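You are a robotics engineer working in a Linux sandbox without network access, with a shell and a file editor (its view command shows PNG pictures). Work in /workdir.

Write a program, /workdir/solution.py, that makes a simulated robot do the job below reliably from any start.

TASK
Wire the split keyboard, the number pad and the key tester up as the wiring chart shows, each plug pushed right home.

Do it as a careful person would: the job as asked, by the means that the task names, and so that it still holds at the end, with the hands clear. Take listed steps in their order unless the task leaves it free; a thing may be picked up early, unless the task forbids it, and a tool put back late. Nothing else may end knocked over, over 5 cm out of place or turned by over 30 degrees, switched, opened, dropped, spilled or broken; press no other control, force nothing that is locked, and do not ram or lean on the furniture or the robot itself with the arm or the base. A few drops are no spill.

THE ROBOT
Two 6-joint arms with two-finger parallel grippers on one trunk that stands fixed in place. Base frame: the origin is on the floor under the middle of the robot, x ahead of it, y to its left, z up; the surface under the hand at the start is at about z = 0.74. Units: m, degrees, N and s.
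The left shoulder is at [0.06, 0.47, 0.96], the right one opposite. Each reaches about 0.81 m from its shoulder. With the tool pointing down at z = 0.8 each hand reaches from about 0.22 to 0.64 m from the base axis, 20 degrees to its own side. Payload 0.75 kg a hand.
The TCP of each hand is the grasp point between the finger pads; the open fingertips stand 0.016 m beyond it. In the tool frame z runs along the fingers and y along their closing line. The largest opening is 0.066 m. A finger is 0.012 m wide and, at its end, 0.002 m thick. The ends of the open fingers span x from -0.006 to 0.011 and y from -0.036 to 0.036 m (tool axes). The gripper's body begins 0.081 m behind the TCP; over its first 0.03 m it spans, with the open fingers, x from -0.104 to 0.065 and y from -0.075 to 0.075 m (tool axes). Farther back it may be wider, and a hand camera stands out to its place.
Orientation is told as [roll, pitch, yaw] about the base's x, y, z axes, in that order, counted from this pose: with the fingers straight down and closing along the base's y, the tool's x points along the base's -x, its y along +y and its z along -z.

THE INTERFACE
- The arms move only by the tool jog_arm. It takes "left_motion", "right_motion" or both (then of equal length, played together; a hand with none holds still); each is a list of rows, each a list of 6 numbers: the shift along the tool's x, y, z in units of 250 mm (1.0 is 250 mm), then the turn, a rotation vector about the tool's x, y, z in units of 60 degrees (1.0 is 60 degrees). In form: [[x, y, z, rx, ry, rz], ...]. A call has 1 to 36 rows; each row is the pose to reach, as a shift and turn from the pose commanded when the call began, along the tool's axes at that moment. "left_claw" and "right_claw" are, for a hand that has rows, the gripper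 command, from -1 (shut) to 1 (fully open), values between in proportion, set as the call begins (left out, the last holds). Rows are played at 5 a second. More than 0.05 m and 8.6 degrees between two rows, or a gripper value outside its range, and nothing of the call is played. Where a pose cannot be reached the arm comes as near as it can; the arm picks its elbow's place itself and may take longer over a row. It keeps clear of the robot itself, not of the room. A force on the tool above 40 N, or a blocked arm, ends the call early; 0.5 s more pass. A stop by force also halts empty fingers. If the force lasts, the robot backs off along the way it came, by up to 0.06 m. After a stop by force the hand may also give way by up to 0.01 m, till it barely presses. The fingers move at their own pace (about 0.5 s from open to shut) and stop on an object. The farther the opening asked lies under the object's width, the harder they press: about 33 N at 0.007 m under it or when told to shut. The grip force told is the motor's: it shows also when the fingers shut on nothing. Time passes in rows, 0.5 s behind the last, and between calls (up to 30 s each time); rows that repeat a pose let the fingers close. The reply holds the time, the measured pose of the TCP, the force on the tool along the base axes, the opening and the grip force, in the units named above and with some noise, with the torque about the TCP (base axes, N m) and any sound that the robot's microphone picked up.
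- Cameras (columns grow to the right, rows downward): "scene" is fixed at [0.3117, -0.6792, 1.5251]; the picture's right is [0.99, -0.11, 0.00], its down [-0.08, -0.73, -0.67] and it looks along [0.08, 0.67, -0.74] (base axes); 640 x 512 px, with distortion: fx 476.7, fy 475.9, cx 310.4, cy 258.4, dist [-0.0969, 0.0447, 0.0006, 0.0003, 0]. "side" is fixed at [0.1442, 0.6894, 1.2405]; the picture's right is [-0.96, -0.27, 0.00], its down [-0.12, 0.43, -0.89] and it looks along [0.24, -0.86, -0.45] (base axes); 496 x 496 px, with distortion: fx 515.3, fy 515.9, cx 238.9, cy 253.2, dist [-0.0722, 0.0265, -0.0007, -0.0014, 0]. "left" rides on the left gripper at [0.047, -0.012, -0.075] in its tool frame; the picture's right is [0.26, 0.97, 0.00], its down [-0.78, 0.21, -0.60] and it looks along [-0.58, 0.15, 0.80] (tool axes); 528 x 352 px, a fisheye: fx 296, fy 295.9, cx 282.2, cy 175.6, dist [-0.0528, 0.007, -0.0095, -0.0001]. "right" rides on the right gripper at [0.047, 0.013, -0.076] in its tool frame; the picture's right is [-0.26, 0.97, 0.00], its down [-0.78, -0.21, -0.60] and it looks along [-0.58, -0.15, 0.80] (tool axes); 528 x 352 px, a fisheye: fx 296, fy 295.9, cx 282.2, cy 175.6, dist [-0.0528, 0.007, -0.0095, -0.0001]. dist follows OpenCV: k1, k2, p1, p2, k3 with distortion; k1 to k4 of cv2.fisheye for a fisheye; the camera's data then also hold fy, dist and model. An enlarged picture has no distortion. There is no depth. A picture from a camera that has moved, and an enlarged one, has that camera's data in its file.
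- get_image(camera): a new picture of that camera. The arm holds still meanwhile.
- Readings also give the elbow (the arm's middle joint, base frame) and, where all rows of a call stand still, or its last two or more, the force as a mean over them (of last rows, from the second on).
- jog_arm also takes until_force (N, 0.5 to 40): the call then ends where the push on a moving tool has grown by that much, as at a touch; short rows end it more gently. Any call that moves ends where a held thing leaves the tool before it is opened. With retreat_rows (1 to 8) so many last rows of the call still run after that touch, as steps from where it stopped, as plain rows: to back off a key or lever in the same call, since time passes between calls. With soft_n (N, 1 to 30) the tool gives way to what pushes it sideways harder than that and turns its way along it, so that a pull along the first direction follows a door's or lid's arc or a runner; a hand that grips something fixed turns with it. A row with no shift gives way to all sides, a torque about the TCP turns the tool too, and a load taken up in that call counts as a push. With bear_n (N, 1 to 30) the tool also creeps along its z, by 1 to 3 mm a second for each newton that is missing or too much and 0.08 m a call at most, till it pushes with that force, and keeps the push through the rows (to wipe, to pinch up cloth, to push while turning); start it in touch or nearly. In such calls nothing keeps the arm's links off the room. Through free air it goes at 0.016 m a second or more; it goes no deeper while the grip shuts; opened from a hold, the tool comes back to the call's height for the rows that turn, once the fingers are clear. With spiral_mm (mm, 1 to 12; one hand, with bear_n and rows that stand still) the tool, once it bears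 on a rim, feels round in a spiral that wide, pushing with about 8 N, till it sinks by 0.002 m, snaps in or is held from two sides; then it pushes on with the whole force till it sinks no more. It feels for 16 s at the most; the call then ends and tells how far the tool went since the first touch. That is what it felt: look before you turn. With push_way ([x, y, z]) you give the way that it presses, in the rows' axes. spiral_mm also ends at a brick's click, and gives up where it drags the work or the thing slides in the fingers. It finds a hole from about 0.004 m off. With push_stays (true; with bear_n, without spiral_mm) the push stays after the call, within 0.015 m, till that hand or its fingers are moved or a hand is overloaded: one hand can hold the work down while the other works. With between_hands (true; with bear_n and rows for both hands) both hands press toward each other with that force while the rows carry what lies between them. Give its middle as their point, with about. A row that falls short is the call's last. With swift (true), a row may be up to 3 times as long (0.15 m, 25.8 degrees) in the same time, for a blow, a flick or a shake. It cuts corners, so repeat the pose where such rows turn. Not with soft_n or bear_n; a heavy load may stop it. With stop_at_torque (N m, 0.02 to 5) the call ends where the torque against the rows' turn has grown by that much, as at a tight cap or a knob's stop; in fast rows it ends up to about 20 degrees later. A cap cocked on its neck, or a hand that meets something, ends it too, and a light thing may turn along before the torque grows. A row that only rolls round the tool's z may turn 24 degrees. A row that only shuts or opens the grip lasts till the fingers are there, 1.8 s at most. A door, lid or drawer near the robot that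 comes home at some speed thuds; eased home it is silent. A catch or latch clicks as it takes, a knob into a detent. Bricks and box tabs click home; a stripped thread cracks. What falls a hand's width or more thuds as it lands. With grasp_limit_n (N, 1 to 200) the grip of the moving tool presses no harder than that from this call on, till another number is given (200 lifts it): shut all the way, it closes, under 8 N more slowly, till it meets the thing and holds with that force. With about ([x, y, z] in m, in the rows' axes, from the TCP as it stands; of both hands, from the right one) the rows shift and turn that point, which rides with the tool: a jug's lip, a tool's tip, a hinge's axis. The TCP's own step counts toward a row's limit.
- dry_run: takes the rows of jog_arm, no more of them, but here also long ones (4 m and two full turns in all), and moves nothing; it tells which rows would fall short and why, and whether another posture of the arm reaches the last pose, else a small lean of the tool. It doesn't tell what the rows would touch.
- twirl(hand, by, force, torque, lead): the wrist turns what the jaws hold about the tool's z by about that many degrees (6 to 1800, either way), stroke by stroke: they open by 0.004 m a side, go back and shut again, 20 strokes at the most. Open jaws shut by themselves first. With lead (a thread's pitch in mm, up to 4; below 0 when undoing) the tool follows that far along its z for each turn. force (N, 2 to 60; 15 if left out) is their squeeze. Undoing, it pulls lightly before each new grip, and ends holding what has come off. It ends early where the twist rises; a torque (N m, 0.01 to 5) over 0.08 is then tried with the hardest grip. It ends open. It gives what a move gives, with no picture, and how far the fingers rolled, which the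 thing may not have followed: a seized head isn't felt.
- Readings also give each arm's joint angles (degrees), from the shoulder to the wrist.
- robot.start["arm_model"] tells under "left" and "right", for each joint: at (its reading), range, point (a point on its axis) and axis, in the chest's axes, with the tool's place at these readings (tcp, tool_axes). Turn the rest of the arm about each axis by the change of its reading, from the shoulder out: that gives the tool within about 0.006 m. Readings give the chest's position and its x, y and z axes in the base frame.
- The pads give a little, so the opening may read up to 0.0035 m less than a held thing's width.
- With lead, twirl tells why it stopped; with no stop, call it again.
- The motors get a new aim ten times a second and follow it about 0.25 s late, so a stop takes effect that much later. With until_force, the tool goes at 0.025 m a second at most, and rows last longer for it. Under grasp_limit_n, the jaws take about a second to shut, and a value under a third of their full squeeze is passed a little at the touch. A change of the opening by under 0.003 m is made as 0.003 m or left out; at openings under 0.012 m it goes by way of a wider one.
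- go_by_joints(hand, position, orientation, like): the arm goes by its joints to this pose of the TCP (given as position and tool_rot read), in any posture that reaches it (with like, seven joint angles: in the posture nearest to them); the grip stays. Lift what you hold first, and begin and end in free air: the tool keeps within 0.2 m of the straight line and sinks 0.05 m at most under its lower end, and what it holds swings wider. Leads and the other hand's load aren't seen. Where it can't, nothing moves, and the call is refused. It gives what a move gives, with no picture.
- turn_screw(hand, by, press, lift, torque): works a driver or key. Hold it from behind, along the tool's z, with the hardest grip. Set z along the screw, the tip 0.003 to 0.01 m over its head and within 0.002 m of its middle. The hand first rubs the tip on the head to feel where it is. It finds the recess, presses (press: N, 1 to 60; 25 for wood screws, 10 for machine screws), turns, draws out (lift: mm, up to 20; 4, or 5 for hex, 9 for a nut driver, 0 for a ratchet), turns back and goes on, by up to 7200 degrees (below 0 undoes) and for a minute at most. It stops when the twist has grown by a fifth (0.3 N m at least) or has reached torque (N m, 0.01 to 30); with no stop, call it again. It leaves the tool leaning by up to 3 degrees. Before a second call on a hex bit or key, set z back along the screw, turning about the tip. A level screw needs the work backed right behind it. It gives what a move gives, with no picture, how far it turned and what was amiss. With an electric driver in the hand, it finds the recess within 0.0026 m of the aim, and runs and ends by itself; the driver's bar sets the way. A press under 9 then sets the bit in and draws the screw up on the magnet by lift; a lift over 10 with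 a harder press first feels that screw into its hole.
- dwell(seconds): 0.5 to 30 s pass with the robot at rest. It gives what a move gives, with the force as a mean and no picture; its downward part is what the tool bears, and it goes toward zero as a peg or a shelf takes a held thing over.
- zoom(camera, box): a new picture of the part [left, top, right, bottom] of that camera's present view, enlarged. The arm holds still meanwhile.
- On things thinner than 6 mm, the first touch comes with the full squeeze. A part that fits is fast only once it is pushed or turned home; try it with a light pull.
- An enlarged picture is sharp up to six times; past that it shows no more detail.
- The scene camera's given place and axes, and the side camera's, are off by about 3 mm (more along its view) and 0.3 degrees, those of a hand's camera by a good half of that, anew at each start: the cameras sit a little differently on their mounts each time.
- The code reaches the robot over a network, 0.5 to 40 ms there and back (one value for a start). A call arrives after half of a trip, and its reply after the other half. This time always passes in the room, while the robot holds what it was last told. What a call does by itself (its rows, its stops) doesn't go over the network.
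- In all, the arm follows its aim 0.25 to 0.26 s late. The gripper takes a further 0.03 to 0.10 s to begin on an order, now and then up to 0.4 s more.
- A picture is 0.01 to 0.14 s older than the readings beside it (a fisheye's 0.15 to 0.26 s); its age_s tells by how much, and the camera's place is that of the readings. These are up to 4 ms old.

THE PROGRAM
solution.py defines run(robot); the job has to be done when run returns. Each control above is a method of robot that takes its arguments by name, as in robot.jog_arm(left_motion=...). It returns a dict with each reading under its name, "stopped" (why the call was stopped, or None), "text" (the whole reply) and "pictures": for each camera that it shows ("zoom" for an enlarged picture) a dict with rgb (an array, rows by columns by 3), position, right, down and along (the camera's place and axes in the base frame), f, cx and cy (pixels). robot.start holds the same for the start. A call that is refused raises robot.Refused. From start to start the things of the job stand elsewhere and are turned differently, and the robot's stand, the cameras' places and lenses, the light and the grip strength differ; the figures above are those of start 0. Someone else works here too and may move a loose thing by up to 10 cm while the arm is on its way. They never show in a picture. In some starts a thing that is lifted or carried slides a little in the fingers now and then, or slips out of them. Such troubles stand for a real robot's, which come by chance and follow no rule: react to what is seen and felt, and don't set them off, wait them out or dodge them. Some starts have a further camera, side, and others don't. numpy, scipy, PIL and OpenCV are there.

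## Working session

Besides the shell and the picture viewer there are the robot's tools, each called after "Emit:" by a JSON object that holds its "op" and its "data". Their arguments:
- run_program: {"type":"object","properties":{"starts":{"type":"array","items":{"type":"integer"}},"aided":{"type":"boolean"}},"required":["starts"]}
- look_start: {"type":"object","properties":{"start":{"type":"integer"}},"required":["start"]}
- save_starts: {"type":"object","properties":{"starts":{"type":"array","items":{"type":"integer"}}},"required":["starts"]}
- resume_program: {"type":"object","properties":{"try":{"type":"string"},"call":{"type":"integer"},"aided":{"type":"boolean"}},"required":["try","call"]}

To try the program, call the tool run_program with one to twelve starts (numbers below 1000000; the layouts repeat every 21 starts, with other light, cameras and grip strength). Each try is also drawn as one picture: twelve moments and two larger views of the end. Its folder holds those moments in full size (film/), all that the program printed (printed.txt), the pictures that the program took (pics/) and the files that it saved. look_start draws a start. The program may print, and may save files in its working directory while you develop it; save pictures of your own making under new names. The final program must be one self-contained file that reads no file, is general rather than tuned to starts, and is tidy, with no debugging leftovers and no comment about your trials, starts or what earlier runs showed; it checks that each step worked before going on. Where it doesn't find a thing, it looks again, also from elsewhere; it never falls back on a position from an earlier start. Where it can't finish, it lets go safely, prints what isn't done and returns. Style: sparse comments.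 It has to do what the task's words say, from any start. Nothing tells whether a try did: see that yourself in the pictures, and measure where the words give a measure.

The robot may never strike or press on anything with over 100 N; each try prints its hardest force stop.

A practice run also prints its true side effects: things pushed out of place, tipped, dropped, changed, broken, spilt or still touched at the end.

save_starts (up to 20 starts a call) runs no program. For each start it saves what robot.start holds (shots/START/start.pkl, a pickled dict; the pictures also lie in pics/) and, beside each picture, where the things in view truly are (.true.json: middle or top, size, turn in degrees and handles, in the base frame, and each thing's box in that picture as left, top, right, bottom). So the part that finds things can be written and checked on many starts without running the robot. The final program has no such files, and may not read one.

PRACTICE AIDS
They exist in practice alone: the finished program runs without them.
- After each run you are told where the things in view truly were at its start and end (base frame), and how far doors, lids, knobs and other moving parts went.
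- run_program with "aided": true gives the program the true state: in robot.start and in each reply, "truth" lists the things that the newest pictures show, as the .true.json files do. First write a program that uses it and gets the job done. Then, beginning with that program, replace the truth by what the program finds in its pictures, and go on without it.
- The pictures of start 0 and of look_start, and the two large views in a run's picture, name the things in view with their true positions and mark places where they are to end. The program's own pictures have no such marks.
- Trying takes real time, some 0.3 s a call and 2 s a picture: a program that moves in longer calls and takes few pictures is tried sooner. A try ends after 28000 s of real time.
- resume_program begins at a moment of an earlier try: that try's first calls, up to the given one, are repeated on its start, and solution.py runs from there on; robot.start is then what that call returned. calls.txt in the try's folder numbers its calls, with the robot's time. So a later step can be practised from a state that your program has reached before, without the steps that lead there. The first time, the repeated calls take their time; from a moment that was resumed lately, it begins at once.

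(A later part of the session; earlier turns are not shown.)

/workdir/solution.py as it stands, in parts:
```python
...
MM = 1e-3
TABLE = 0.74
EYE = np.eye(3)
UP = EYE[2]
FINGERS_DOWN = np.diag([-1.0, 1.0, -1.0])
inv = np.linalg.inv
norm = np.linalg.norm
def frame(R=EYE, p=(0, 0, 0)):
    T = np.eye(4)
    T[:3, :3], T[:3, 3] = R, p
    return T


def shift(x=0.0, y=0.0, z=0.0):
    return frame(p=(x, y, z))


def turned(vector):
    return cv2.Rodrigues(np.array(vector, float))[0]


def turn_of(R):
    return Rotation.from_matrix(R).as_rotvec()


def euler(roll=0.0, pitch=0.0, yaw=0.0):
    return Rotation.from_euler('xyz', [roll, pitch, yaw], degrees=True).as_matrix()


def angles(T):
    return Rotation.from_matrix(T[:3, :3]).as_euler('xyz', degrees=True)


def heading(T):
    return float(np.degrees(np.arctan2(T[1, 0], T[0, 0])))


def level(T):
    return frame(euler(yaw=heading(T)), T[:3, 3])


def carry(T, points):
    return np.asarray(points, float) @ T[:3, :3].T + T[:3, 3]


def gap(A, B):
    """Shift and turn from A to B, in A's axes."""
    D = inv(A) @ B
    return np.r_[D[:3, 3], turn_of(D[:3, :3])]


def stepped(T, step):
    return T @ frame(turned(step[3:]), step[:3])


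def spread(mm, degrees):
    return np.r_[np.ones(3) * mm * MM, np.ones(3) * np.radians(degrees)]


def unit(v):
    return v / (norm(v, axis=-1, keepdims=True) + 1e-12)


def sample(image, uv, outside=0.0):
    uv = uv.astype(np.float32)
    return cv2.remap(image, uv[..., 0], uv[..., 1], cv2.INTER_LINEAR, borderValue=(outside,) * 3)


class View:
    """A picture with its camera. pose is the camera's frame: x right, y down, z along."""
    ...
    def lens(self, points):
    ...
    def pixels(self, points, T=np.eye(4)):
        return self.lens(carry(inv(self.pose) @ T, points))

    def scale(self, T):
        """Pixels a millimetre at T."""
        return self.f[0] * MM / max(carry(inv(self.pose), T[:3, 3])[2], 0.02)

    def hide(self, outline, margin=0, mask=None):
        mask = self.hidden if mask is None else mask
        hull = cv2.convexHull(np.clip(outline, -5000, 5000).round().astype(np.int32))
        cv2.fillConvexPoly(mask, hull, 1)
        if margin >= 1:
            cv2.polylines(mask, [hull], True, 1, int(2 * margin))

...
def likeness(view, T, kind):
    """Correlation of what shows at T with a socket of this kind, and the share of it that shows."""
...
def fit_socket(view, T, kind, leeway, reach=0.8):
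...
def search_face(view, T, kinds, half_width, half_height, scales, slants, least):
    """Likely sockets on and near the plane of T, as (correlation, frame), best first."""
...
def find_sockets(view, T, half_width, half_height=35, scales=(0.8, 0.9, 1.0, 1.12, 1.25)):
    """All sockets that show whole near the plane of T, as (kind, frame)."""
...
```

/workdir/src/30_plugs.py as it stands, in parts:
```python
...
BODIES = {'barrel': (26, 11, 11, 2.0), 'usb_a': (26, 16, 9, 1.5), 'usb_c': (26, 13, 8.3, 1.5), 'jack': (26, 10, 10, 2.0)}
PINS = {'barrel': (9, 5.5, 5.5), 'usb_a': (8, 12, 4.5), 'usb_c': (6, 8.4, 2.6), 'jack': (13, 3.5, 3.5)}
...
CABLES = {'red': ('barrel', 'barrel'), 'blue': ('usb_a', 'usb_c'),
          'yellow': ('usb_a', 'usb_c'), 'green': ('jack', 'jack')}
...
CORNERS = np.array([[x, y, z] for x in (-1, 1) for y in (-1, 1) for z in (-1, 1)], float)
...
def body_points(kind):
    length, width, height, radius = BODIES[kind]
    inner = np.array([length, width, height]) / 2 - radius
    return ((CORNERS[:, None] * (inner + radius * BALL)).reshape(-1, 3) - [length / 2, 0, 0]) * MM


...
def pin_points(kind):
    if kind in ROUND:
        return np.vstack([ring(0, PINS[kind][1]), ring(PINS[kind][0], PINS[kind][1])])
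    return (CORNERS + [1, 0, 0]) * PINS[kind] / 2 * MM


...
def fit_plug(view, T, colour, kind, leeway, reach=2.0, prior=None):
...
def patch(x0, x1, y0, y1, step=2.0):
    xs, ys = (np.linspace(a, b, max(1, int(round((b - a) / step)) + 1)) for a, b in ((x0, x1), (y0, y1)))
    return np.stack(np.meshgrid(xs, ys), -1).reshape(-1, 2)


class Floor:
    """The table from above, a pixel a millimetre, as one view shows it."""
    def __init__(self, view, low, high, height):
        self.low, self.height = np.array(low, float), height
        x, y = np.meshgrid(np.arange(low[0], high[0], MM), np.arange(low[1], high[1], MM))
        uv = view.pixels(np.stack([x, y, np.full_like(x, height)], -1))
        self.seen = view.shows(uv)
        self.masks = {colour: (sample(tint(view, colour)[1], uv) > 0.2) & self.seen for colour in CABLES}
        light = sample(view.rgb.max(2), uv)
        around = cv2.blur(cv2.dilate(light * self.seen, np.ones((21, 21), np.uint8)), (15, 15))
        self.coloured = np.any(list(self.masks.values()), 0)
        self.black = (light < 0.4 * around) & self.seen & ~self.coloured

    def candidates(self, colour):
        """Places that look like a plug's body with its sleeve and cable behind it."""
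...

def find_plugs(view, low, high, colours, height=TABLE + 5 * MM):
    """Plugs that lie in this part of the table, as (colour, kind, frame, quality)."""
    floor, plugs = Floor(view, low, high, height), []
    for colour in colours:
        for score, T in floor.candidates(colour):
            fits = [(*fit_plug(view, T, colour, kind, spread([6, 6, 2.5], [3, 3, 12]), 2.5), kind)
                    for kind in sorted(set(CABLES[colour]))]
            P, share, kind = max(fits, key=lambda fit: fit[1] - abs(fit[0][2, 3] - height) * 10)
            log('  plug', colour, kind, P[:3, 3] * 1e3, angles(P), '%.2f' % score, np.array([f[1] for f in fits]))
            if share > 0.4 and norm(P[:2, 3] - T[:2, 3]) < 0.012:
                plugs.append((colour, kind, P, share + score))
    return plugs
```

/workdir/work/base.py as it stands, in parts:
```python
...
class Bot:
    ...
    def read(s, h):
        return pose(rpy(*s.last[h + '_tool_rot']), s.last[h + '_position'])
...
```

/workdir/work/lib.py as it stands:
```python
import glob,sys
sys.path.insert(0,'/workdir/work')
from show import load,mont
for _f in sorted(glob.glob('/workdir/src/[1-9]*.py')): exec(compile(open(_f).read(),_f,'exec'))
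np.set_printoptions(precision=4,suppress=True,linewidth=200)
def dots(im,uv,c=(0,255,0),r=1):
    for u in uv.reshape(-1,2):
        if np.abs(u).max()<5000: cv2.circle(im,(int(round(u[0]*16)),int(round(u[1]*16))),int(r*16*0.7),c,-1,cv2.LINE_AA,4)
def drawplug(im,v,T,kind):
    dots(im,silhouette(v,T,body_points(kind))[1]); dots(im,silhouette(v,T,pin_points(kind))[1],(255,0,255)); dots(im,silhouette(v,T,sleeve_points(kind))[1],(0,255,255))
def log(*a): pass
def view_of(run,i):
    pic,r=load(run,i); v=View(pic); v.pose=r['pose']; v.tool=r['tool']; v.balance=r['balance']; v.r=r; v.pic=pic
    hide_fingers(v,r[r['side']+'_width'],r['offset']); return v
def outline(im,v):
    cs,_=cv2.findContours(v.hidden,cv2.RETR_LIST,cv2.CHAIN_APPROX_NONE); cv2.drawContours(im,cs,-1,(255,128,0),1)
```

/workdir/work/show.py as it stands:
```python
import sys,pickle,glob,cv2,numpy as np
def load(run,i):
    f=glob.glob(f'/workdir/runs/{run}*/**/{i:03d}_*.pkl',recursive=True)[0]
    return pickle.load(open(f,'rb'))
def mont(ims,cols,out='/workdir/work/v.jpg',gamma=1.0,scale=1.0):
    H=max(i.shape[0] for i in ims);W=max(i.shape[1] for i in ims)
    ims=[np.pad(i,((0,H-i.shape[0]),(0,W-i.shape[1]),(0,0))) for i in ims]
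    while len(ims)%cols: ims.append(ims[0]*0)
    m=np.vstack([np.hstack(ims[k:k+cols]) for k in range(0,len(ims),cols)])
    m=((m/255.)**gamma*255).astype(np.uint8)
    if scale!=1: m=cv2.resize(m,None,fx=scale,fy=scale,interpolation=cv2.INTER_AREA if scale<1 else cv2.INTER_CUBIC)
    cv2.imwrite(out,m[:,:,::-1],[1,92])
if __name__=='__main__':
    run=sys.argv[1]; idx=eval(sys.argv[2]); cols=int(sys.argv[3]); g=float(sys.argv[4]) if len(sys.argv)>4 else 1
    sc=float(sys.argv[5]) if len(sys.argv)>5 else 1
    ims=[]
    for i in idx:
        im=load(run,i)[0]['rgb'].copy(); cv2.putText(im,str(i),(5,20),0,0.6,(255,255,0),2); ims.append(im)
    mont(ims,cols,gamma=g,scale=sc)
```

```bash
cd /workdir && cat > src/40_arm.py <<'E'


JOINTS = [0, 1, 3, 4, 5, 6]
STIFFNESS = np.degrees([1.35, 5.0, 4.0, 1.15, 2.35, 1.0])  # N m a radian
PAD = np.array([2.5, 0, 11.0]) * MM
WIDE_OPEN = 0.066


def tool_axes(pitch=0.0, yaw=0.0):
    return euler(0, pitch, yaw) @ FINGERS_DOWN


class Arm:
    """One arm. A joint lags its command by sag + or - friction; both are learnt from free moves and fed forward."""

    def __init__(self, rig, side):
        self.rig, self.side = rig, side
        self.sign = 1 if side == 'left' else -1
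        model, chest = rig.reply['arm_model'][side], np.array(rig.reply['chest position'])
        self.q0 = np.radians(model['at'])[JOINTS]
        self.limits = np.radians(model['range'])[JOINTS]
        self.pivots = np.array(model['point'])[JOINTS] + chest
        self.axes = unit(np.array(model['axis'])[JOINTS])
        self.home = frame(Rotation.from_matrix(np.array(model['tool_axes']).T).as_matrix(), model['tcp'] + chest)
        self.command, self.aim, self.anchored = self.reading(), self.q0.copy(), False
        self.lag = np.radians([[0, 0.2], [-1.0, 0.7], [-0.6, 0.35], [0, 0.25], [0, 0.2], [0, 0.35]])
        self.doubt = np.array([np.diag(np.radians([0.6, 0.2])**2)] * 6)
        self.twist = EYE

    def value(self, name):
        return self.rig.reply[f'{self.side}_{name}']

    def reading(self):
        return frame(euler(*self.value('tool_rot')) @ FINGERS_DOWN, self.value('position'))

    def pose(self):
        """The reading, with the tilt that the camera has shown taken out."""
        T = self.reading()
        return frame(self.twist @ T[:3, :3], T[:3, 3])

    def as_read(self, T):
        return frame(self.twist.T @ T[:3, :3], T[:3, 3])

    def forward(self, q):
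        T, axes, pivots = np.eye(4), [], []
        for axis, pivot, angle in zip(self.axes, self.pivots, q - self.q0):
            axes.append(T[:3, :3] @ axis)
            pivots.append(carry(T, pivot))
            R = turned(axis * angle)
            T = T @ frame(R, pivot - R @ pivot)
        T = T @ self.home
        return T, np.vstack([np.cross(axes, T[:3, 3] - pivots).T, np.transpose(axes)])

    def solve(self, T, q):
        q = q.copy()
        for _ in range(40):
            here, J = self.forward(q)
            miss = np.r_[T[:3, 3] - here[:3, 3], cv2.Rodrigues(T[:3, :3] @ here[:3, :3].T)[0].ravel()]
            if np.abs(miss).max() < 2e-5:
                break
            step = np.linalg.solve(J.T @ J + 1e-5 * np.eye(6), J.T @ miss)
            q += step * min(1, 0.3 / np.abs(step).max())
            q[2] = max(q[2], 0.1)
        return q

    def joints(self):
        return self.solve(self.reading(), np.radians(self.value('joint angles'))[JOINTS])

    def strain(self, goal):
        """How near a goal is to a stretched elbow or a straight wrist; infinite where it is out of reach."""
        T = self.as_read(goal)
        q = self.solve(T, self.q0)
        _, _, elbow, forearm, wrist, _ = np.degrees(q)
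        if (norm(gap(self.forward(q)[0], T)) > 1e-3 or elbow < 18 or wrist < 8 or abs(forearm) > 100
                or (q < self.limits[:, 0] + 0.12).any() or (q > self.limits[:, 1] - 0.12).any()):
            return np.inf
        return (max(0, 42 - elbow) / 12)**2 + (max(0, 26 - wrist) / 8)**2

    def play(self, poses, claw=None, rest=3, pace=0.04):
        """Runs the command through these poses and lets the arm come to rest; False if it was stopped."""
        path = [self.command]
        for T in poses:
            start, step = path[-1], gap(path[-1], T)
            count = int(max(norm(step[:3]) / pace, np.degrees(norm(step[3:])) / 7)) + 1
            path += [stepped(start, step * (k + 1) / count) for k in range(count)]
        path = path[1:] + path[-1:] * rest
        grip = {} if claw is None else {self.side + '_claw': float(np.clip(2 * claw / WIDE_OPEN - 1, -1, 1))}
        for k in range(0, len(path), 36):
            part = path[k:k + 36]
            rows = [(gap(self.command, T) / np.repeat([0.25, np.pi / 3], 3)).tolist() for T in part]
            self.rig.call('jog_arm', **{self.side + '_motion': rows}, **grip)
            self.command = part[-1]
            if self.rig.reply['stopped']:
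                self.command, self.aim, self.anchored = self.reading(), self.joints(), False
                return False
        return True

    def grip(self, opening):
        self.play([self.command], claw=opening, rest=2)

    def learn(self, before, way):
        q = self.joints()
        lead, moved = self.aim - q, q - before
        travel = norm(moved[:3])
        for j in range(6):
            self.doubt[j] += np.diag(np.radians([0.05, 0.015])**2 + (travel * np.array([0.02, 0.002]))**2)
            h = np.array([1.0, way[j]])
            surprise = lead[j] - h @ self.lag[j]
            if way[j] and (moved[j] * way[j] > np.radians(0.08) or surprise * way[j] > 0):
                gain = self.doubt[j] @ h / (h @ self.doubt[j] @ h + np.radians(0.1)**2)
                self.lag[j] += gain * np.clip(surprise, -0.02, 0.02)
                self.doubt[j] -= np.outer(gain, h @ self.doubt[j])
        self.lag[:, 1] = np.clip(self.lag[:, 1], np.radians(0.08), np.radians(2))

    def step(self, goal, via=(), force=None, **options):
        """Moves to a goal. With force, the move is in touch, and the pads press with that force on top of it."""
        q = start = self.joints()
        path = []
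        for T in via:
            q = self.solve(self.as_read(T), q)
            path.append(self.forward(q + self.lag[:, 0])[0])
        end = self.solve(self.as_read(goal), q)
        way = np.sign(end - q) * (np.abs(end - q) > np.radians([0.05, 0.05, 0.05, 0.15, 0.15, 0.15]))
        self.aim = end + self.lag[:, 0] + way * self.lag[:, 1]
        if force is not None:
            T, J = self.forward(end)
            self.aim += J.T @ np.r_[force, np.cross(T[:3, :3] @ PAD, force)] / STIFFNESS
        done = self.play(path + [self.forward(self.aim)[0]], **options)
        if done and force is None and not via and norm(end - start) < 0.5:
            self.learn(start, way)
        return done

    def nudge(self, point, goal, learn=True):
        """Brings a point of the tool to a goal with the three big joints, while the wrist stays as it is."""
        q = self.joints()
        T, J = self.forward(q)
        here = carry(self.pose(), point)
        need = np.linalg.solve(J[:3, :3] + np.cross(J[3:, :3].T, here - T[:3, 3]).T, goal - here)
        way = np.r_[np.sign(need) * (np.abs(need) > np.radians(0.025)), 0, 0, 0]
        self.aim = q + np.r_[need, 0, 0, 0] + self.lag[:, 0] + way * self.lag[:, 1]
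        done = self.play([self.forward(self.aim)[0]])
        if done and learn:
            self.learn(q, way)
        return done

    def anchor(self, goal):
        """Goes to a pose in free air by the joints, after which the command is known outright."""
        try:
            self.rig.call('go_by_joints', hand=self.side, position=goal[:3, 3].tolist(),
                          orientation=angles(goal[:3, :3] @ FINGERS_DOWN).tolist(),
                          like=np.insert(np.degrees(self.solve(goal, self.q0)), 2, 0).tolist())
        except self.rig.robot.Refused:
            return
        self.command, self.anchored = goal, not self.rig.reply['stopped']
E
cat > src/50_rig.py <<'E'


# Corners of a finger's inner face in the tool frame (x, z), and the finger's thickness there, in mm.
FINGER = np.array([[-3, 16.5, 2.5], [8.5, 16.5, 2.5], [-9, -20, 24], [20, -20, 24], [-16, -62, 45], [30, -62, 45]])
FINGER_LEAN = 0.075
HAND = np.array([[x, y, z] for x, z, half in ((-104, -81, 75), (65, -81, 75), (62, -66, 35), (80, -110, 75))
                 for y in (-half, 0, half)]) * MM


def finger_points(side, opening, offset=0.0, margin=0.0):
    x, z, thickness = FINGER.T * MM
    inner = np.c_[x, offset + side * (opening / 2 - margin + FINGER_LEAN * (z.max() - z)), z]
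    cloud = np.vstack([inner, inner + np.outer(side * (thickness + 2 * margin), EYE[1])])
    return (cloud[:, None] + cloud[None]).reshape(-1, 3) / 2


def hide_fingers(view, opening, offset, margin):
    view.hidden[:] = 0
    for side in (-1, 1):
        view.hide(view.pixels(finger_points(side, opening, offset, margin), view.tool))


def box_points(T, back, front, half_width, half_height):
    return carry(T, (CORNERS * [(front - back) / 2, half_width, half_height] + [(back + front) / 2, 0, 0]) * MM)


class Rig:
    """The robot with its two arms and their cameras."""

    def __init__(self, robot):
        self.robot, self.reply, self.snaps = robot, dict(robot.start), 0
        self.arms = [Arm(self, side) for side in ('left', 'right')]
        for arm in self.arms:
            arm.wide = wide = View(robot.start['pictures'][arm.side])
            arm.camera, arm.finger_offset = inv(arm.reading()) @ wide.pose, 0.0
            table = np.c_[patch(300, 440, -60, 60, 4) * MM + [0, arm.pose()[1, 3]], np.full(36 * 31, TABLE)]
            white = np.median(sample(wide.rgb, wide.pixels(table)[None])[0], axis=0) + 1
            arm.balance = np.clip(white.mean() / white, 0.75, 1.3).astype(np.float32)

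    def call(self, name, **arguments):
        reply = getattr(self.robot, name)(**arguments)
        self.reply = {**self.reply, 'stopped': None, **reply}
        self.snaps += any(sound in reply['text'] for sound in ('snap', 'click'))
        return reply

    def look(self, arm, points):
        """The hand camera's picture, enlarged to these points."""
        uv = arm.wide.lens(carry(inv(arm.pose() @ arm.camera), points))
        half = int(np.clip(np.ptp(uv, axis=0).max() / 2 + 6, 44, min(arm.wide.size) / 2 - 1))
        middle = np.clip((uv.min(0) + uv.max(0)) / 2, half, arm.wide.size - half).astype(int)
        box = np.r_[middle - half, middle + half].tolist()
        picture = self.call('zoom', camera=arm.side, box=box)['pictures']['zoom']
        view = View(picture)
        view.tool, view.balance = arm.pose(), arm.balance
        view.pose = view.tool @ arm.camera
        hide_fingers(view, arm.value('width'), arm.finger_offset, 1.2 * MM)
        log('pic', keep(picture, view, self, arm))
        return view
E
python3 - <<'E'
s=open('/workdir/src/30_plugs.py').read()
i=s.index('def find_plugs')
s=s[:i]+'''class Plug:
    def __init__(self, colour, kind, pose, quality):
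        self.colour, self.kind, self.pose, self.quality = colour, kind, pose, quality

    def middle(self):
        return carry(self.pose, [-13 * MM, 0, 0])


def find_plugs(view, floor, colours, leeway):
    """The plugs of these colours that lie on this piece of floor."""
    plugs = []
    for colour in colours:
        for score, T in floor.candidates(colour):
            fits = [(*fit_plug(view, T, colour, kind, leeway, 3), kind) for kind in sorted(set(CABLES[colour]))]
            P, share, kind = max(fits, key=lambda fit: fit[1] - abs(fit[0][2, 3] - floor.height) * 5)
            log('  plug', colour, kind, P[:3, 3] * 1e3, angles(P), '%.2f' % score, ['%.2f' % f[1] for f in fits])
            if share > 0.4 and norm(P[:2, 3] - T[:2, 3]) < 0.02:
                plugs.append(Plug(colour, kind, P, share + score))
    return plugs
'''
s=s.replace("""        light = sample(view.rgb.max(2), uv)
""","""        self.points = np.stack([x, y], -1)
        light = sample(view.rgb.max(2), uv)
""")
open('/workdir/src/30_plugs.py','w').write(s)
E
cat > src/60_job.py <<'E'


# The row of devices from left to right: half width, height, and the sockets' labels, kinds and places (mm).
DEVICES = {'power pack': (30, 66, [('OUT', 'barrel', 0)]),
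           'key tester': (65, 55, [('POWER', 'barrel', 42), ('USB 1', 'usb_a', 0), ('USB 2', 'usb_a', -42)]),
           'number pad': (44, 41, [('USB', 'usb_c', 0)]),
           'main half': (65, 41, [('USB', 'usb_c', 35), ('LINK', 'jack', -40)]),
           'second half': (65, 41, [('LINK', 'jack', 40)])}
SOCKET_HEIGHTS = {'barrel': 28.5 * MM, 'usb_a': 28.5 * MM, 'usb_c': 14 * MM, 'jack': 14 * MM}
CHART = {'power pack OUT': 'red', 'key tester POWER': 'red', 'key tester USB 1': 'blue', 'main half USB': 'blue',
         'key tester USB 2': 'yellow', 'number pad USB': 'yellow', 'main half LINK': 'green', 'second half LINK': 'green'}
PITCHES = range(0, -41, -4)
NO_FORCE = np.zeros(3)
CARRY_HEIGHT = TABLE + 0.048


class Setback(Exception):
    """A step did not work; the hand lets go and the job is planned anew."""


class Socket:
    def __init__(self, device, label, kind, offset):
        self.device, self.name, self.kind, self.offset = device, f'{device} {label}', kind, offset * MM
        self.colour, self.pin = CHART[self.name], PINS[kind][0] * MM
        self.pose, self.seated, self.misses = None, False, 0

    def face(self):
        """The middle of the device's front, at the table."""
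        return self.pose @ shift(0, -self.offset, -SOCKET_HEIGHTS[self.kind])


def grasp_of(kind, pitch, back=None, flipped=False):
    """The tool in a plug's frame, with the fingertips reaching down to the plug's underside."""
    R = tool_axes(pitch, 180 * flipped)
    back = 13.5 + 0.35 * max(0, pitch + 12) if back is None else back
    tips = np.c_[FINGER[:2, 0], [0, 0], FINGER[:2, 1]] * MM
    drop = ((PAD - tips) @ R.T)[:, 2].max()
    return frame(R, np.array([-back * MM, 0, drop - BODIES[kind][2] / 2 * MM + 0.3 * MM]) - R @ PAD)


class Wiring:
    def __init__(self, robot):
        self.rig = Rig(robot)
        self.arms, self.look = self.rig.arms, self.rig.look
        self.sockets = [Socket(device, *entry) for device, (_, _, entries) in DEVICES.items() for entry in entries]
        self.loose, self.clutter, self.held = [], np.zeros((0, 2)), None

    # Getting about

    def rise(self, arm, height=TABLE + 0.09):
        T = arm.pose()
        if T[2, 3] < height - 0.02:
            arm.step(shift(-0.01, 0, height - T[2, 3]) @ T, force=NO_FORCE, rest=0)

    def travel(self, arm, goal, claw=WIDE_OPEN):
        """Takes an empty hand to a goal, over the top of the cables."""
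        for other in self.arms:
            if other is not arm:
                self.park(other)
        self.rise(arm)
        if not arm.anchored:
            arm.anchor(shift(z=0.03) @ arm.reading())
        here, via = arm.pose(), []
        if norm(here[:2, 3] - goal[:2, 3]) > 0.03:
            via = [shift(z=max(0.01, TABLE + 0.075 - goal[2, 3])) @ goal]
        if not arm.step(goal, via, claw=claw):
            raise Setback('the hand was stopped on its way')

    def park(self, arm):
        goal = frame(tool_axes(5), [0.32, arm.sign * 0.36, TABLE + 0.26])
        if norm(arm.pose()[:3, 3] - goal[:3, 3]) > 0.04:
            self.rise(arm)
            arm.step(goal, claw=WIDE_OPEN, rest=1)

    def easiest(self, goal_at, pitches=PITCHES, liked=-16):
        """The arm and the pitch that reach goal_at(pitch) best."""
        cost, k, pitch = min((arm.strain(goal_at(pitch)) + ((pitch - liked) / 12)**2, k, pitch)
                             for k, arm in enumerate(self.arms) for pitch in pitches)
        if cost == np.inf:
            raise Setback('a place is out of reach')
        return self.arms[k], pitch

    def hits_devices(self, tool, opening):
        points = carry(tool, np.vstack([HAND, finger_points(-1, opening), finger_points(1, opening)]))
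        for socket in self.sockets:
            half_width, height, _ = DEVICES[socket.device]
            x, y, z = carry(inv(socket.face()), points).T / MM
            if ((x > -2) & (np.abs(y) < half_width + 8) & (z < height + 8)).any():
                return True
        return False

    # Sockets

    def sockets_near(self, arm, T, half_width, half_height, depth):
        """The empty sockets about T. They stand upright, which tells the hand's true tilt."""
        view = self.look(arm, box_points(T, -depth, depth, half_width + 10, half_height))
        found = find_sockets(view, T, half_width, half_height)
        if found:
            weight = 1 if view.scale(T) > 4 else 0.6
            arm.twist = turned(weight * np.mean([turn_of(level(S)[:3, :3] @ S[:3, :3].T) for _, S in found], 0)) @ arm.twist
        found = [(kind, level(arm.pose() @ inv(view.tool) @ S)) for kind, S in found]
        log('  sockets', *['%s %s %.1f' % (k, S[:3, 3] * 1e3, heading(S)) for k, S in found], angles(arm.twist))
        return found

    def survey(self):
        """Looks along the row till every socket is found."""
        found = []
        for x, z, first in ((0.37, 0.85, 0.38), (0.40, 0.83, 0.34), (0.33, 0.84, 0.42)):
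            for arm in self.arms:
                for y in arm.sign * np.arange(first, 0, -0.085):
                    self.travel(arm, frame(tool_axes(-6), [x, y, z]))
                    for kind, S in self.sockets_near(arm, shift(x + 0.14, y, TABLE + 0.021), 65, 35, 25):
                        found = [(k, T) for k, T in found if norm(T[:2, 3] - S[:2, 3]) > 0.026] + [(kind, S)]
            found.sort(key=lambda item: -item[1][1, 3])
            if [kind for kind, _ in found] == [socket.kind for socket in self.sockets]:
                for socket, (_, S) in zip(self.sockets, found):
                    socket.pose = S
                return
        raise Setback('not all sockets were found')

    def viewpoint(self, socket, pitch, aside=0.0, up=0.0):
        R = tool_axes(pitch, heading(socket.pose))
        height = 0.05 - SOCKET_HEIGHTS[socket.kind] + up
        return frame(R, carry(socket.pose, [-0.035, aside, height]) - R @ PAD)

    def move_device(self, socket, S):
        change = S @ inv(socket.pose)
        for other in self.sockets:
            if other.device == socket.device:
                other.pose = level(change @ other.pose)

    def locate(self, arm, socket, pitch):
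        """Measures an empty socket from near by, with the hand that will work on it."""
        for aside, up in ((0, 0), (0.018, 0.012), (-0.018, 0.025)):
            self.travel(arm, self.viewpoint(socket, pitch, aside, up))
            for kind, S in self.sockets_near(arm, socket.pose, 22, 20, 0):
                if kind == socket.kind and abs(S[1, 3] - socket.pose[1, 3]) < 0.021:
                    return self.move_device(socket, S)
        raise Setback(f'{socket.name} is not where it was')

    def square(self, socket):
        """Slides a device back against the rail, which then holds it against the plugs."""
        corner = np.array([FINGER[0, 0], 0, FINGER[0, 1]]) * MM

        def tool_at(pitch, x):
            R, face = tool_axes(pitch), socket.face()
            return frame(R, [x, face[1, 3], face[2, 3] + 0.019] - R @ corner)

        arm, pitch = self.easiest(lambda pitch: tool_at(pitch, socket.face()[0, 3] + 0.02), range(-12, -41, -4))
        self.locate(arm, socket, pitch)
        x = socket.face()[0, 3]
        arm.step(tool_at(pitch, x - 0.016), [shift(z=0.03) @ tool_at(pitch, x - 0.016)], claw=0.038)
        arm.step(tool_at(pitch, x - 0.008))
        force, still, x = 0, 0, carry(arm.pose(), corner)[0]
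        for _ in range(40):
            pushed = arm.step(tool_at(pitch, x + 0.005), force=force * EYE[0], rest=2)
            before, x = x, carry(arm.pose(), corner)[0]
            log('  square', force, carry(arm.pose(), corner) * 1e3, np.array(arm.value('contact_force')))
            if not pushed or (force >= 17 and x - before < 0.0015):
                break
            force += 3.5 * (x - before < 0.002 and force < 17)
        arm.step(tool_at(pitch, x - 0.02), [arm.pose()], force=NO_FORCE, rest=0)
        self.move_device(socket, shift(x, *socket.face()[1:3, 3]) @ inv(socket.face()) @ socket.pose)
        self.locate(arm, socket, pitch)

    # Loose plugs

    def pending(self):
        return [socket for socket in self.sockets if not socket.seated]

    def plugs_in(self, view, low, high, colours, leeway, height=TABLE + 5 * MM):
        floor = Floor(view, low, high, height)
        plugs = find_plugs(view, floor, colours, leeway)
        for socket in self.sockets:
            if socket.seated:
                spot = view.pixels([-13 * MM, 0, 0], socket.pose)
                plugs = [plug for plug in plugs if (plug.colour, plug.kind) != (socket.colour, socket.kind)
                         or norm(view.pixels(plug.middle()) - spot) > 20 * view.scale(socket.pose)]
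        return floor, plugs

    def sweep(self):
        """Looks over the table for the plugs that are still loose."""
        wanted = [(socket.colour, socket.kind) for socket in self.pending()]
        colours = sorted({colour for colour, _ in wanted})
        known = [plug.middle()[1] for plug in self.loose if (plug.colour, plug.kind) in wanted] or [0.4]
        front = max(socket.pose[0, 3] for socket in self.sockets)
        plugs, self.clutter = [], np.zeros((0, 2))
        rows = np.arange(0.36, -0.37, -0.18)
        first = sorted(rows, key=lambda y: min(np.abs(np.array(known) - y)) > 0.11)
        for y, x, height in [(y, 0.32, 0.26) for y in first] + [(y, 0.35, 0.19) for y in rows[:-1] - 0.09]:
            arm = self.arms[int(y < 0)]
            self.travel(arm, frame(tool_axes(5), [x, y, TABLE + height]))
            view = self.look(arm, box_points(shift(front, y, TABLE), 260 - front / MM, 0, 115, 0))
            floor, seen = self.plugs_in(view, (0.22, y - 0.14), (front + 0.008, y + 0.14), colours,
                                        spread([6, 6, 4], [3, 3, 12]))
            self.clutter = np.vstack([self.clutter, floor.points[floor.coloured][::5]])
            seen, plugs = sorted(plugs + seen, key=lambda plug: -plug.quality), []
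            for plug in seen:
                same = [other for other in plugs if other.colour == plug.colour]
                if (sum(other.kind == plug.kind for other in same) < wanted.count((plug.colour, plug.kind))
                        and all(norm(other.middle() - plug.middle()) > 0.03 for other in same)):
                    plugs.append(plug)
            if sum(plug.quality > 2 for plug in plugs) == len(wanted):
                break
        self.loose = plugs

    def refind(self, arm, plug, radius, leeway):
        middle = plug.middle()
        view = self.look(arm, box_points(shift(*middle), -radius, radius, radius, 0))
        reach = (radius + 30) * MM
        floor, plugs = self.plugs_in(view, middle[:2] - reach, middle[:2] + reach, [plug.colour], leeway, middle[2])
        plugs = [other for other in plugs if other.kind == plug.kind and norm(other.middle() - middle) < radius * MM]
        if not plugs:
            raise Setback(f'the {plug.colour} plug is not where it was')
        plug.pose = max(plugs, key=lambda other: other.quality - 10 * norm(other.middle() - middle)).pose
        return floor

    def pick(self, arm, plug, pitch, flipped=False):
        width = BODIES[plug.kind][1] * MM
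        grasp = grasp_of(plug.kind, pitch, flipped=flipped)
        self.travel(arm, level(plug.pose) @ grasp @ shift(z=-0.08))
        self.refind(arm, plug, 42, spread([6, 6, 8], [4, 4, 12]))
        for _ in range(3):
            before = level(plug.pose)
            arm.step(shift(z=0.018) @ before @ grasp, claw=width + 0.024)
            floor = self.refind(arm, plug, 22, spread([6, 6, 6], [5, 5, 12]))
            if (np.abs(gap(before, level(plug.pose))) < spread(7, 5)).all():
                break
        goal = level(plug.pose) @ grasp
        arm.step(shift(z=0.012) @ goal, claw=width + 0.009)
        for up in (0.007, 0.0):
            arm.nudge(PAD, carry(goal, PAD) + up * UP, learn=up > 0)
            log('  down', (inv(goal) @ arm.pose() @ shift(*PAD))[:3, 3] * 1e3 - PAD * 1e3)
        arm.grip(0)
        self.held = plug
        plug.in_hand = inv(arm.pose()) @ plug.pose
        plug.in_hand[1, 3] = arm.finger_offset
        log('  grip', arm.value('width') * 1e3, arm.value('grip_force'))
        if abs(arm.value('width') - width + 1.2 * MM) > 1.6 * MM:
            raise Setback(f'the {plug.colour} plug was not gripped cleanly')
        arm.step(shift(-0.01, 0, max(0.02, CARRY_HEIGHT - plug.pose[2, 3])) @ arm.pose(), force=NO_FORCE, pace=0.015)

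    def sight(self, arm, plug, socket=None, search=7):
        """Measures the plug in the fingers, and the socket through the gap between them."""
        if arm.value('width') < 0.005:
            self.held = None
            raise Setback(f'the {plug.colour} plug slipped out')
        H = plug.in_hand
        points = box_points(arm.pose() @ H, -32, PINS[plug.kind][0], 8, 6)
        view = self.look(arm, np.vstack([points, box_points(socket.pose, 0, 0, 8, 9)]) if socket else points)
        flat = frame(FINGERS_DOWN @ euler(0, np.degrees(np.arctan2(H[2, 0], -H[0, 0]))), H[:3, 3])
        fits = []
        for x, z, tilt in ((0, 0, 0), (4, 0, 0), (-4, 0, 0), (0, -4, 0), (0, -3, 14), (0, 3, -14), (8, -3, 0)):
            start = view.tool @ flat @ frame(euler(0, tilt), [x * MM, 0, z * MM])
            fits.append(fit_plug(view, start, plug.colour, plug.kind, spread(3, [1, 6, 1]), 2.5))
            if fits[-1][1] > 0.72:
                break
        P, share = max(fits, key=lambda fit: fit[1])
        if share < 0.4:
            raise Setback(f'the {plug.colour} plug does not sit in the fingers')
        plug.in_hand = H = inv(view.tool) @ P
        arm.finger_offset = float(np.clip(H[1, 3], -0.003, 0.003))
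        log('  hand', H[:3, 3] * 1e3, angles(FINGERS_DOWN @ H[:3, :3]), '%.2f' % share, len(fits))
        if not socket:
            return False
        hide_fingers(view, arm.value('width'), arm.finger_offset, 0.4 * MM)
        for cloud in (body_points(plug.kind), pin_points(plug.kind)):
            view.hide(view.pixels(cloud, P), 0.5 * view.scale(P))
        for score, S in search_face(view, socket.pose, [socket.kind], search, search, (1,), (0,), 0.2)[:2]:
            S, share = fit_socket(view, S, socket.kind, spread(2.5, [0.5, 0.3, 1.5]), 1.0)
            log('  sock', (inv(socket.pose) @ S)[:3, 3] * 1e3, '%.2f %.2f' % (score, share), np.array(likeness(view, S, socket.kind)) * 100,
                'TIP', carry(inv(S) @ P, [socket.pin, 0, 0]) * 1e3, angles(inv(S) @ P))
            if share > 0.7 and score > 0.6:
                socket.pose = S
                return True
        return False

    def lay_down(self, arm, plug, spot):
        """Sets the held plug down on the table, where spot is its pose, and lets go."""
        tool = spot @ inv(plug.in_hand)
        lifted = shift(z=max(0, CARRY_HEIGHT - spot[2, 3]))
        arm.step(shift(z=0.003) @ tool, [lifted @ tool], force=NO_FORCE, pace=0.02)
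        plug.pose = spot
        self.let_go(arm)

    def let_go(self, arm):
        arm.grip(min(arm.value('width') + 0.011, WIDE_OPEN))
        self.held = None
        arm.step(shift(-0.008, 0, 0.03) @ arm.pose(), force=NO_FORCE, rest=0, pace=0.015)

    # Plugging in

    def tip(self, arm, plug, socket):
        """The pin's tip in the socket's frame."""
        return carry(inv(socket.pose) @ arm.pose() @ plug.in_hand, [socket.pin, 0, 0])

    def tool_for(self, plug, socket, depth):
        return socket.pose @ shift(depth - socket.pin) @ inv(plug.in_hand)

    def line_up(self, arm, plug, socket):
        arm.step(self.tool_for(plug, socket, -0.013))
        if not self.sight(arm, plug, socket):
            raise Setback(f'{socket.name} does not show past the plug')
        arm.step(self.tool_for(plug, socket, -0.009))
        for depth in (-6.5, -4.5, -3.5, -3, -2.5, -2.5):
            arm.nudge(carry(plug.in_hand, [socket.pin, 0, 0]), carry(socket.pose, [depth * MM, 0, 0]), learn=depth < -4)
            if depth in (-6.5, -3.5):
                self.sight(arm, plug, socket, 3)
            tip = self.tip(arm, plug, socket)
            log('  glide', depth, tip * 1e3)
            if depth > -5 and np.abs(tip[1:]).max() < 0.6 * MM:
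                break
        arm.nudge(carry(plug.in_hand, [socket.pin, 0, 0]), carry(socket.pose, [1.0 * MM, 0, 0]), learn=False)

    def press(self, arm, plug, socket):
        """Pushes straight in, ever harder, till the plug snaps home. False where the pin has missed."""
        snaps = self.rig.snaps
        for force in (3, 7, 11, 15, 18, 21, 24, 27, 30):
            tip = self.tip(arm, plug, socket)
            if tip[0] < 3 * MM and self.sight(arm, plug, socket, 3):
                tip = self.tip(arm, plug, socket)
            log('  press', force, tip * 1e3, np.array(arm.value('contact_force')))
            if tip[0] < 1 * MM and (force > 21 or np.abs(tip[1:]).max() > 2.8 * MM):
                return False
            arm.step(self.tool_for(plug, socket, tip[0] + 1.5 * MM), force=force * socket.pose[:3, 0])
            if self.rig.snaps > snaps:
                break
        log('  pressed', force, self.tip(arm, plug, socket) * 1e3, self.rig.snaps - snaps)
        return self.rig.snaps > snaps or self.tip(arm, plug, socket)[0] > socket.pin - 1.5 * MM

    def insert(self, arm, plug, socket):
        self.sight(arm, plug)
        before = self.tool_for(plug, socket, -0.022)
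        above = shift(-0.008, 0, CARRY_HEIGHT - TABLE - SOCKET_HEIGHTS[socket.kind]) @ before
        if not arm.step(before, [above], pace=0.025):
            raise Setback('the hand was stopped on its way')
        self.sight(arm, plug, socket, 10)
        for _ in range(4):
            self.line_up(arm, plug, socket)
            home = self.press(arm, plug, socket)
            arm.step(arm.pose(), force=NO_FORCE, rest=1)
            if home:
                return self.let_go(arm)
            arm.step(shift(*socket.pose[:3, 0] * -0.012) @ arm.pose(), force=NO_FORCE)
        raise Setback(f'the plug did not go into {socket.name}')

    def shortfall(self, arm, socket, pitch):
        """How far the plug in a socket stands out from being home; None where no plug shows in it."""
        for aside, up in ((0, 0), (0.015, 0.015), (-0.015, 0.015)):
            self.travel(arm, shift(0.018) @ self.viewpoint(socket, pitch, aside, up))
            view = self.look(arm, box_points(socket.pose, -45, 4, 20, 10))
            floor = Floor(view, socket.pose[:2, 3] - [0.07, 0.035], socket.pose[:2, 3] + [0.012, 0.035], socket.pose[2, 3])
            starts = [frame(socket.pose[:3, :3], T[:3, 3]) for _, T in floor.candidates(socket.colour)] + [socket.pose]
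            P, share = max((fit_plug(view, T, socket.colour, socket.kind, spread(5, 3), 3) for T in starts), key=lambda fit: fit[1])
            for cloud in (body_points(socket.kind), pin_points(socket.kind) * [0.2, 1, 1]):
                view.hide(view.pixels(cloud, P), 0.4 * view.scale(P))
            fits = [fit_socket(view, P @ shift(x), None, spread(2, 1), 1.2) for x in np.arange(0, socket.pin, 2 * MM)]
            S, plate = max(fits, key=lambda fit: fit[1] + likeness(view, fit[0], socket.kind)[0])
            front, eye = carry(inv(S), [P[:3, 3], view.pose[:3, 3]])
            on_axis = front + (eye - front) * front[2] / (front[2] - eye[2])
            log('  check', socket.name, '%.2f %.2f' % (share, plate), np.array(likeness(view, S, socket.kind)) * 100, front * 1e3, on_axis * 1e3)
            if share > 0.5 and plate > 0.6 and abs(front[2]) < 4 * MM and abs(on_axis[1]) < 2 * MM:
                socket.pose = frame(socket.pose[:3, :3], S[:3, 3])
                return -on_axis[0]
        return None

    # Planning

    def hold_cost(self, arm, pose, kind, pitch, flipped=False):
        tool = level(pose) @ grasp_of(kind, pitch, flipped=flipped)
        if self.hits_devices(tool, BODIES[kind][1] * MM + 0.009):
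            return np.inf
        return arm.strain(tool) + 0.3 * arm.strain(shift(z=0.04) @ tool)

    def ways(self, socket):
        """The arms and pitches that can push a plug into this socket, as (cost, arm, pitch)."""
        ways = [(arm.strain(socket.pose @ grasp_of(socket.kind, pitch)) + ((pitch + 16) / 14)**2, arm, pitch)
                for arm in self.arms for pitch in PITCHES]
        return [way for way in ways if way[0] < np.inf]

    def best_way(self, pose, socket, ways):
        return min(((cost + self.hold_cost(arm, pose, socket.kind, pitch), arm, pitch) for cost, arm, pitch in ways),
                   key=lambda way: way[0], default=(np.inf, None, None))

    def blocks(self, pose, socket):
        x, y, _ = carry(inv(socket.pose) @ pose, np.outer([6, -13, -30], EYE[0]) * MM).T
        return SOCKET_HEIGHTS[socket.kind] < 0.02 and ((x > -0.062) & (np.abs(y) < 0.022)).any()

    def free_spot(self, arm, plug, pitch, socket=None, flipped=False):
        """A clear place to lay a plug down; with a socket, one from which it can be plugged in there."""
        front = min(other.pose[0, 3] for other in self.sockets)
        ways = self.ways(socket) if socket else None
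        here, spots = plug.middle(), []
        for x in front - np.array([0.045, 0.07, 0.095, 0.12]):
            for y in here[1] + np.arange(-0.16, 0.161, 0.02):
                spot = shift(x, y, TABLE + BODIES[plug.kind][2] / 2 * MM)
                crowd = (np.abs(self.clutter - [x - 0.013, y]) < [0.03, 0.022]).all(1).sum()
                cost = 12 * norm(spot[:2, 3] - here[:2]) + min(crowd / 12, 4)
                spots.append((cost + 4 * any(self.blocks(spot, other) for other in self.pending()), spot))
        best = (np.inf, None)
        for cost, spot in sorted(spots, key=lambda item: item[0]):
            if cost < best[0] and self.sockets[-1].pose[1, 3] - 0.08 < spot[1, 3] < self.sockets[0].pose[1, 3] + 0.02:
                cost += self.hold_cost(arm, spot, plug.kind, pitch, flipped)
                if cost < best[0] and socket:
                    cost += self.best_way(spot, socket, ways)[0]
                best = min(best, (cost, spot), key=lambda item: item[0])
        return best[1]

    def shift_plug(self, plug, socket=None):
        """Moves a plug to a better place on the table."""
        holds = [(self.hold_cost(arm, plug.pose, plug.kind, pitch, flipped) + ((pitch + 10) / 20)**2 + 3 * flipped,
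                  k, pitch, flipped) for k, arm in enumerate(self.arms) for pitch in PITCHES for flipped in (False, True)]
        for cost, k, pitch, flipped in sorted(holds)[:6]:
            spot = self.free_spot(self.arms[k], plug, pitch, socket, flipped) if cost < np.inf else None
            if spot is not None:
                log('SHIFT', plug.colour, k, pitch, flipped, spot[:3, 3] * 1e3)
                self.working = self.arms[k], pitch, flipped
                self.pick(self.arms[k], plug, pitch, flipped)
                return self.lay_down(self.arms[k], plug, spot)
        raise Setback(f'the {plug.colour} plug lies out of reach')

    def next_job(self):
        jobs = []
        for rank, socket in enumerate(self.sockets):
            mates = [plug for plug in self.loose if (plug.colour, plug.kind) == (socket.colour, socket.kind)]
            if socket.seated or not mates:
                continue
            twin = next(other for other in self.sockets if other.colour == socket.colour and other is not socket)
            plug = max(mates, key=lambda plug: plug.middle()[1] * (socket.pose[1, 3] - twin.pose[1, 3]))
            cost, arm, pitch = self.best_way(plug.pose, socket, self.ways(socket))
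            blockers = [other for other in self.loose if other is not plug and self.blocks(other.pose, socket)]
            order = (min(cost, 6) / 3 + 3 * len(blockers) + 2 * socket.misses - 1.5 * twin.seated + 0.2 * rank
                     + 1.5 * (socket.colour == 'blue') + 2 * max(0, 2.4 - plug.quality))
            jobs.append((order, socket, plug, arm if cost < 8 else None, pitch, blockers))
        if not jobs:
            raise Setback('no loose plug was found')
        return min(jobs, key=lambda job: job[0])[1:]

    def plug_next(self):
        self.sweep()
        socket, plug, arm, pitch, blockers = self.next_job()
        log('JOB', socket.name, plug.pose[:3, 3] * 1e3, angles(plug.pose), arm and arm.side, pitch, len(blockers))
        socket.misses += 1
        if blockers or not arm:
            self.shift_plug(*(blockers[:1] or (plug, socket)))
            socket.misses -= 0.8
            return
        self.working = arm, pitch, False
        self.locate(arm, socket, pitch)
        self.pick(arm, plug, pitch)
        self.insert(arm, plug, socket)
        self.loose.remove(plug)
        shortfall = self.shortfall(arm, socket, pitch)
        socket.seated = shortfall is not None and shortfall < 1.2 * MM

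    def recover(self):
        """Lays down whatever is held."""
        if self.held:
            plug, (arm, pitch, flipped) = self.held, self.working
            plug.pose = arm.pose() @ plug.in_hand
            spot = self.free_spot(arm, plug, pitch, None, flipped) if plug.pose[2, 3] > TABLE + 0.012 else None
            if spot is None:
                self.let_go(arm)
            else:
                arm.step(shift(-0.015, 0, 0.015) @ arm.pose(), force=NO_FORCE, rest=0)
                self.lay_down(arm, plug, spot)

    def run(self):
        self.survey()
        for device in DEVICES:
            self.square(min((socket for socket in self.sockets if socket.device == device), key=lambda s: abs(s.offset)))
        for _ in range(16):
            if not self.pending():
                break
            try:
                self.plug_next()
            except Setback as setback:
                log('SETBACK', setback)
                self.recover()


def run(robot):
    wiring = Wiring(robot)
    try:
        wiring.run()
    except (Setback, robot.Refused) as problem:
        print('Stopped:', problem)
    for arm in wiring.arms:
        wiring.park(arm)
    for socket in wiring.pending():
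        print(f'Not done: the {socket.colour} plug is not home in {socket.name}.')
E
cat > work/dev.py <<'E'


import pickle, time
_log = open('log.txt', 'w')
np.set_printoptions(precision=1, suppress=True, linewidth=200)
def log(*a):
    print(' '.join(' '.join(str(x).split()) if not isinstance(x, str) else x for x in a).replace('[ ', '['), file=_log, flush=True)
_n = [0]
def keep(picture, view, rig, arm):
    d = {k: v for k, v in rig.reply.items() if k not in ('pictures', 'arm_model')}
    d.update(pose=view.pose, tool=view.tool, balance=view.balance, side=arm.side, offset=arm.finger_offset)
    p = dict(picture); p['rgb'] = cv2.imencode('.jpg', np.asarray(picture['rgb']), [1, 97, cv2.IMWRITE_JPEG_SAMPLING_FACTOR, cv2.IMWRITE_JPEG_SAMPLING_FACTOR_444])[1]
    pickle.dump((p, d), open('%03d_%s.pkl' % (_n[0], arm.side), 'wb'))
    _n[0] += 1
    return '%d call %d t %.0f' % (_n[0] - 1, _calls[0], rig.reply['time'])
_call = Rig.call
_calls = [0]
_last = {}
def _logged(self, name, **kw):
    _calls[0] += 1
    r = _call(self, name, **kw)
    extra = [l for l in r['text'].split('\n') if not l.startswith(('left', 'right', 'chest', 'time', 'every row', 'truth')) and not (l.startswith('stops so far') and not r.get('stopped'))]
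    if extra and name not in ('zoom', 'get_image'): log('   [%d %s t=%.1f]' % (_calls[0], name, self.reply['time']), *[e[:200] for e in extra])
    return r
Rig.call = _logged
E
cat > work/build.sh <<'E'
cd /workdir; cat src/[1-9]*.py work/dev.py > solution.py; python3 -m pyflakes solution.py 2>/dev/null; python3 -c "import ast;ast.parse(open('solution.py').read())"
E
python3 - <<'E'
s=open('/workdir/work/show.py').read()
s=s.replace("    return pickle.load(open(f,'rb'))","    p,r=pickle.load(open(f,'rb'))\n    if p['rgb'].ndim<3: p['rgb']=cv2.imdecode(p['rgb'],1)\n    return p,r")
open('/workdir/work/show.py','w').write(s)
s=open('/workdir/work/lib.py').read()
s=s.replace("r['offset']); return v","r['offset'],1.2*MM); return v")
open('/workdir/work/lib.py','w').write(s)
E
sh work/build.sh
```

```text
(no output)
```

Emit:
{"op": "run_program", "data": {"starts": [0], "aided": true}}

```text
start 0: the program ran to its end; ended at 88 s after 65 calls; force stops 0; side effects: none; picture: runs/012_start0/film.png
truly, at the start (base frame, m): red cable middle [0.319, 0.101, 0.743]; red plug middle [0.41, 0.156, 0.745], turned -87.0 degrees; red plug middle [0.416, 0.056, 0.745], turned -87.0 degrees; yellow cable middle [0.321, 0.167, 0.744]; yellow plug middle [0.424, 0.196, 0.744], turned -102.0 degrees; yellow plug middle [0.402, 0.099, 0.744], turned -102.0 degrees; blue cable middle [0.277, -0.125, 0.742]; blue plug middle [0.374, -0.021, 0.744], turned -85.0 degrees; blue plug middle [0.391, -0.21, 0.744], turned -84.0 degrees; green cable middle [0.319, -0.365, 0.743]; green plug middle [0.396, -0.289, 0.745], turned -73.0 degrees; green plug middle [0.426, -0.384, 0.745], turned -73.0 degrees; key tester middle [0.538, 0.128, 0.767], turned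 -93.0 degrees; power pack middle [0.538, 0.249, 0.773], turned -89.0 degrees; main keyboard half middle [0.535, -0.157, 0.761], turned -93.0 degrees; number pad middle [0.528, -0.015, 0.761], turned -96.0 degrees
truly, at the end (base frame, m): red cable middle [0.319, 0.101, 0.743]; red plug middle [0.41, 0.156, 0.745], turned -87.0 degrees; red plug middle [0.416, 0.056, 0.745], turned -87.0 degrees; yellow cable middle [0.321, 0.167, 0.744]; yellow plug middle [0.424, 0.196, 0.744], turned -102.0 degrees; yellow plug middle [0.402, 0.099, 0.744], turned -102.0 degrees; blue cable middle [0.277, -0.125, 0.742]; blue plug middle [0.374, -0.021, 0.744], turned -85.0 degrees; blue plug middle [0.391, -0.21, 0.744], turned -84.0 degrees; green cable middle [0.319, -0.365, 0.743]; green plug middle [0.396, -0.289, 0.745], turned -73.0 degrees; green plug middle [0.426, -0.384, 0.745], turned -73.0 degrees; second keyboard half middle [0.53, -0.317, 0.761], turned -90.0 degrees; power pack middle [0.538, 0.249, 0.773], turned -89.0 degrees; main keyboard half middle [0.535, -0.157, 0.761], turned -93.0 degrees; key tester middle [0.538, 0.128, 0.767], turned -93.0 degrees
Stopped: not all sockets were found
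Not done: the red plug is not home in power pack OUT.
Not done: the red plug is not home in key tester POWER.
Not done: the blue plug is not home in key tester USB 1.
Not done: the yellow plug is not home in key tester USB 2.
Not done: the yellow plug is not home in number pad USB.
Not done: the blue plug is not home in main half USB.
Not done: the green plug is not home in main half LINK.
Not done: the green plug is not home in second half LINK.
```

```bash
cd /workdir && grep -v ^pic runs/012_start0/log.txt | head -20| cut -c1-200; python3 work/show.py 012 "range(10)" 5 0.7 0.6
```

```text
  sockets [0. 0. 0.]
  sockets barrel [483.4 241.3 771.2] -1.8 [-0.5 1.1 -0. ]
  sockets barrel [485.6 239.9 771.9] -1.3 barrel [485.6 164.4 770.9] -5.9 [-0.8 1.7 -0. ]
  sockets barrel [487.9 163.4 771.2] -5.2 usb_a [484.1 121.7 771.1] -5.1 usb_a [480.3  80.  771.1] -5.4 [-0.8 2. -0. ]
  sockets usb_a [483.2  80.  770.9] -4.7 [-1. 2.1 -0. ]
  sockets [0. 0. 0.]
  sockets [0. 0. 0.]
  sockets jack [478.7 -196.6  754.5] -2.1 [1.2 0.6 0. ]
  sockets usb_c [483.6 -122.   753.8] -2.1 [1.8 1.1 0. ]
  sockets jack [570.9 -50.3 767. ] -6.1 [1.2 -5. 0. ]
  sockets [-1. 2.1 -0. ]
  sockets [-1. 2.1 -0. ]
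  sockets [-1. 2.1 -0. ]
  sockets [-1. 2.1 -0. ]
  sockets [1.2 -5. 0. ]
  sockets [1.2 -5. 0. ]
  sockets [1.2 -5. 0. ]
  sockets [1.2 -5. 0. ]
  sockets [-1. 2.1 -0. ]
  sockets [-1. 2.1 -0. ]
```

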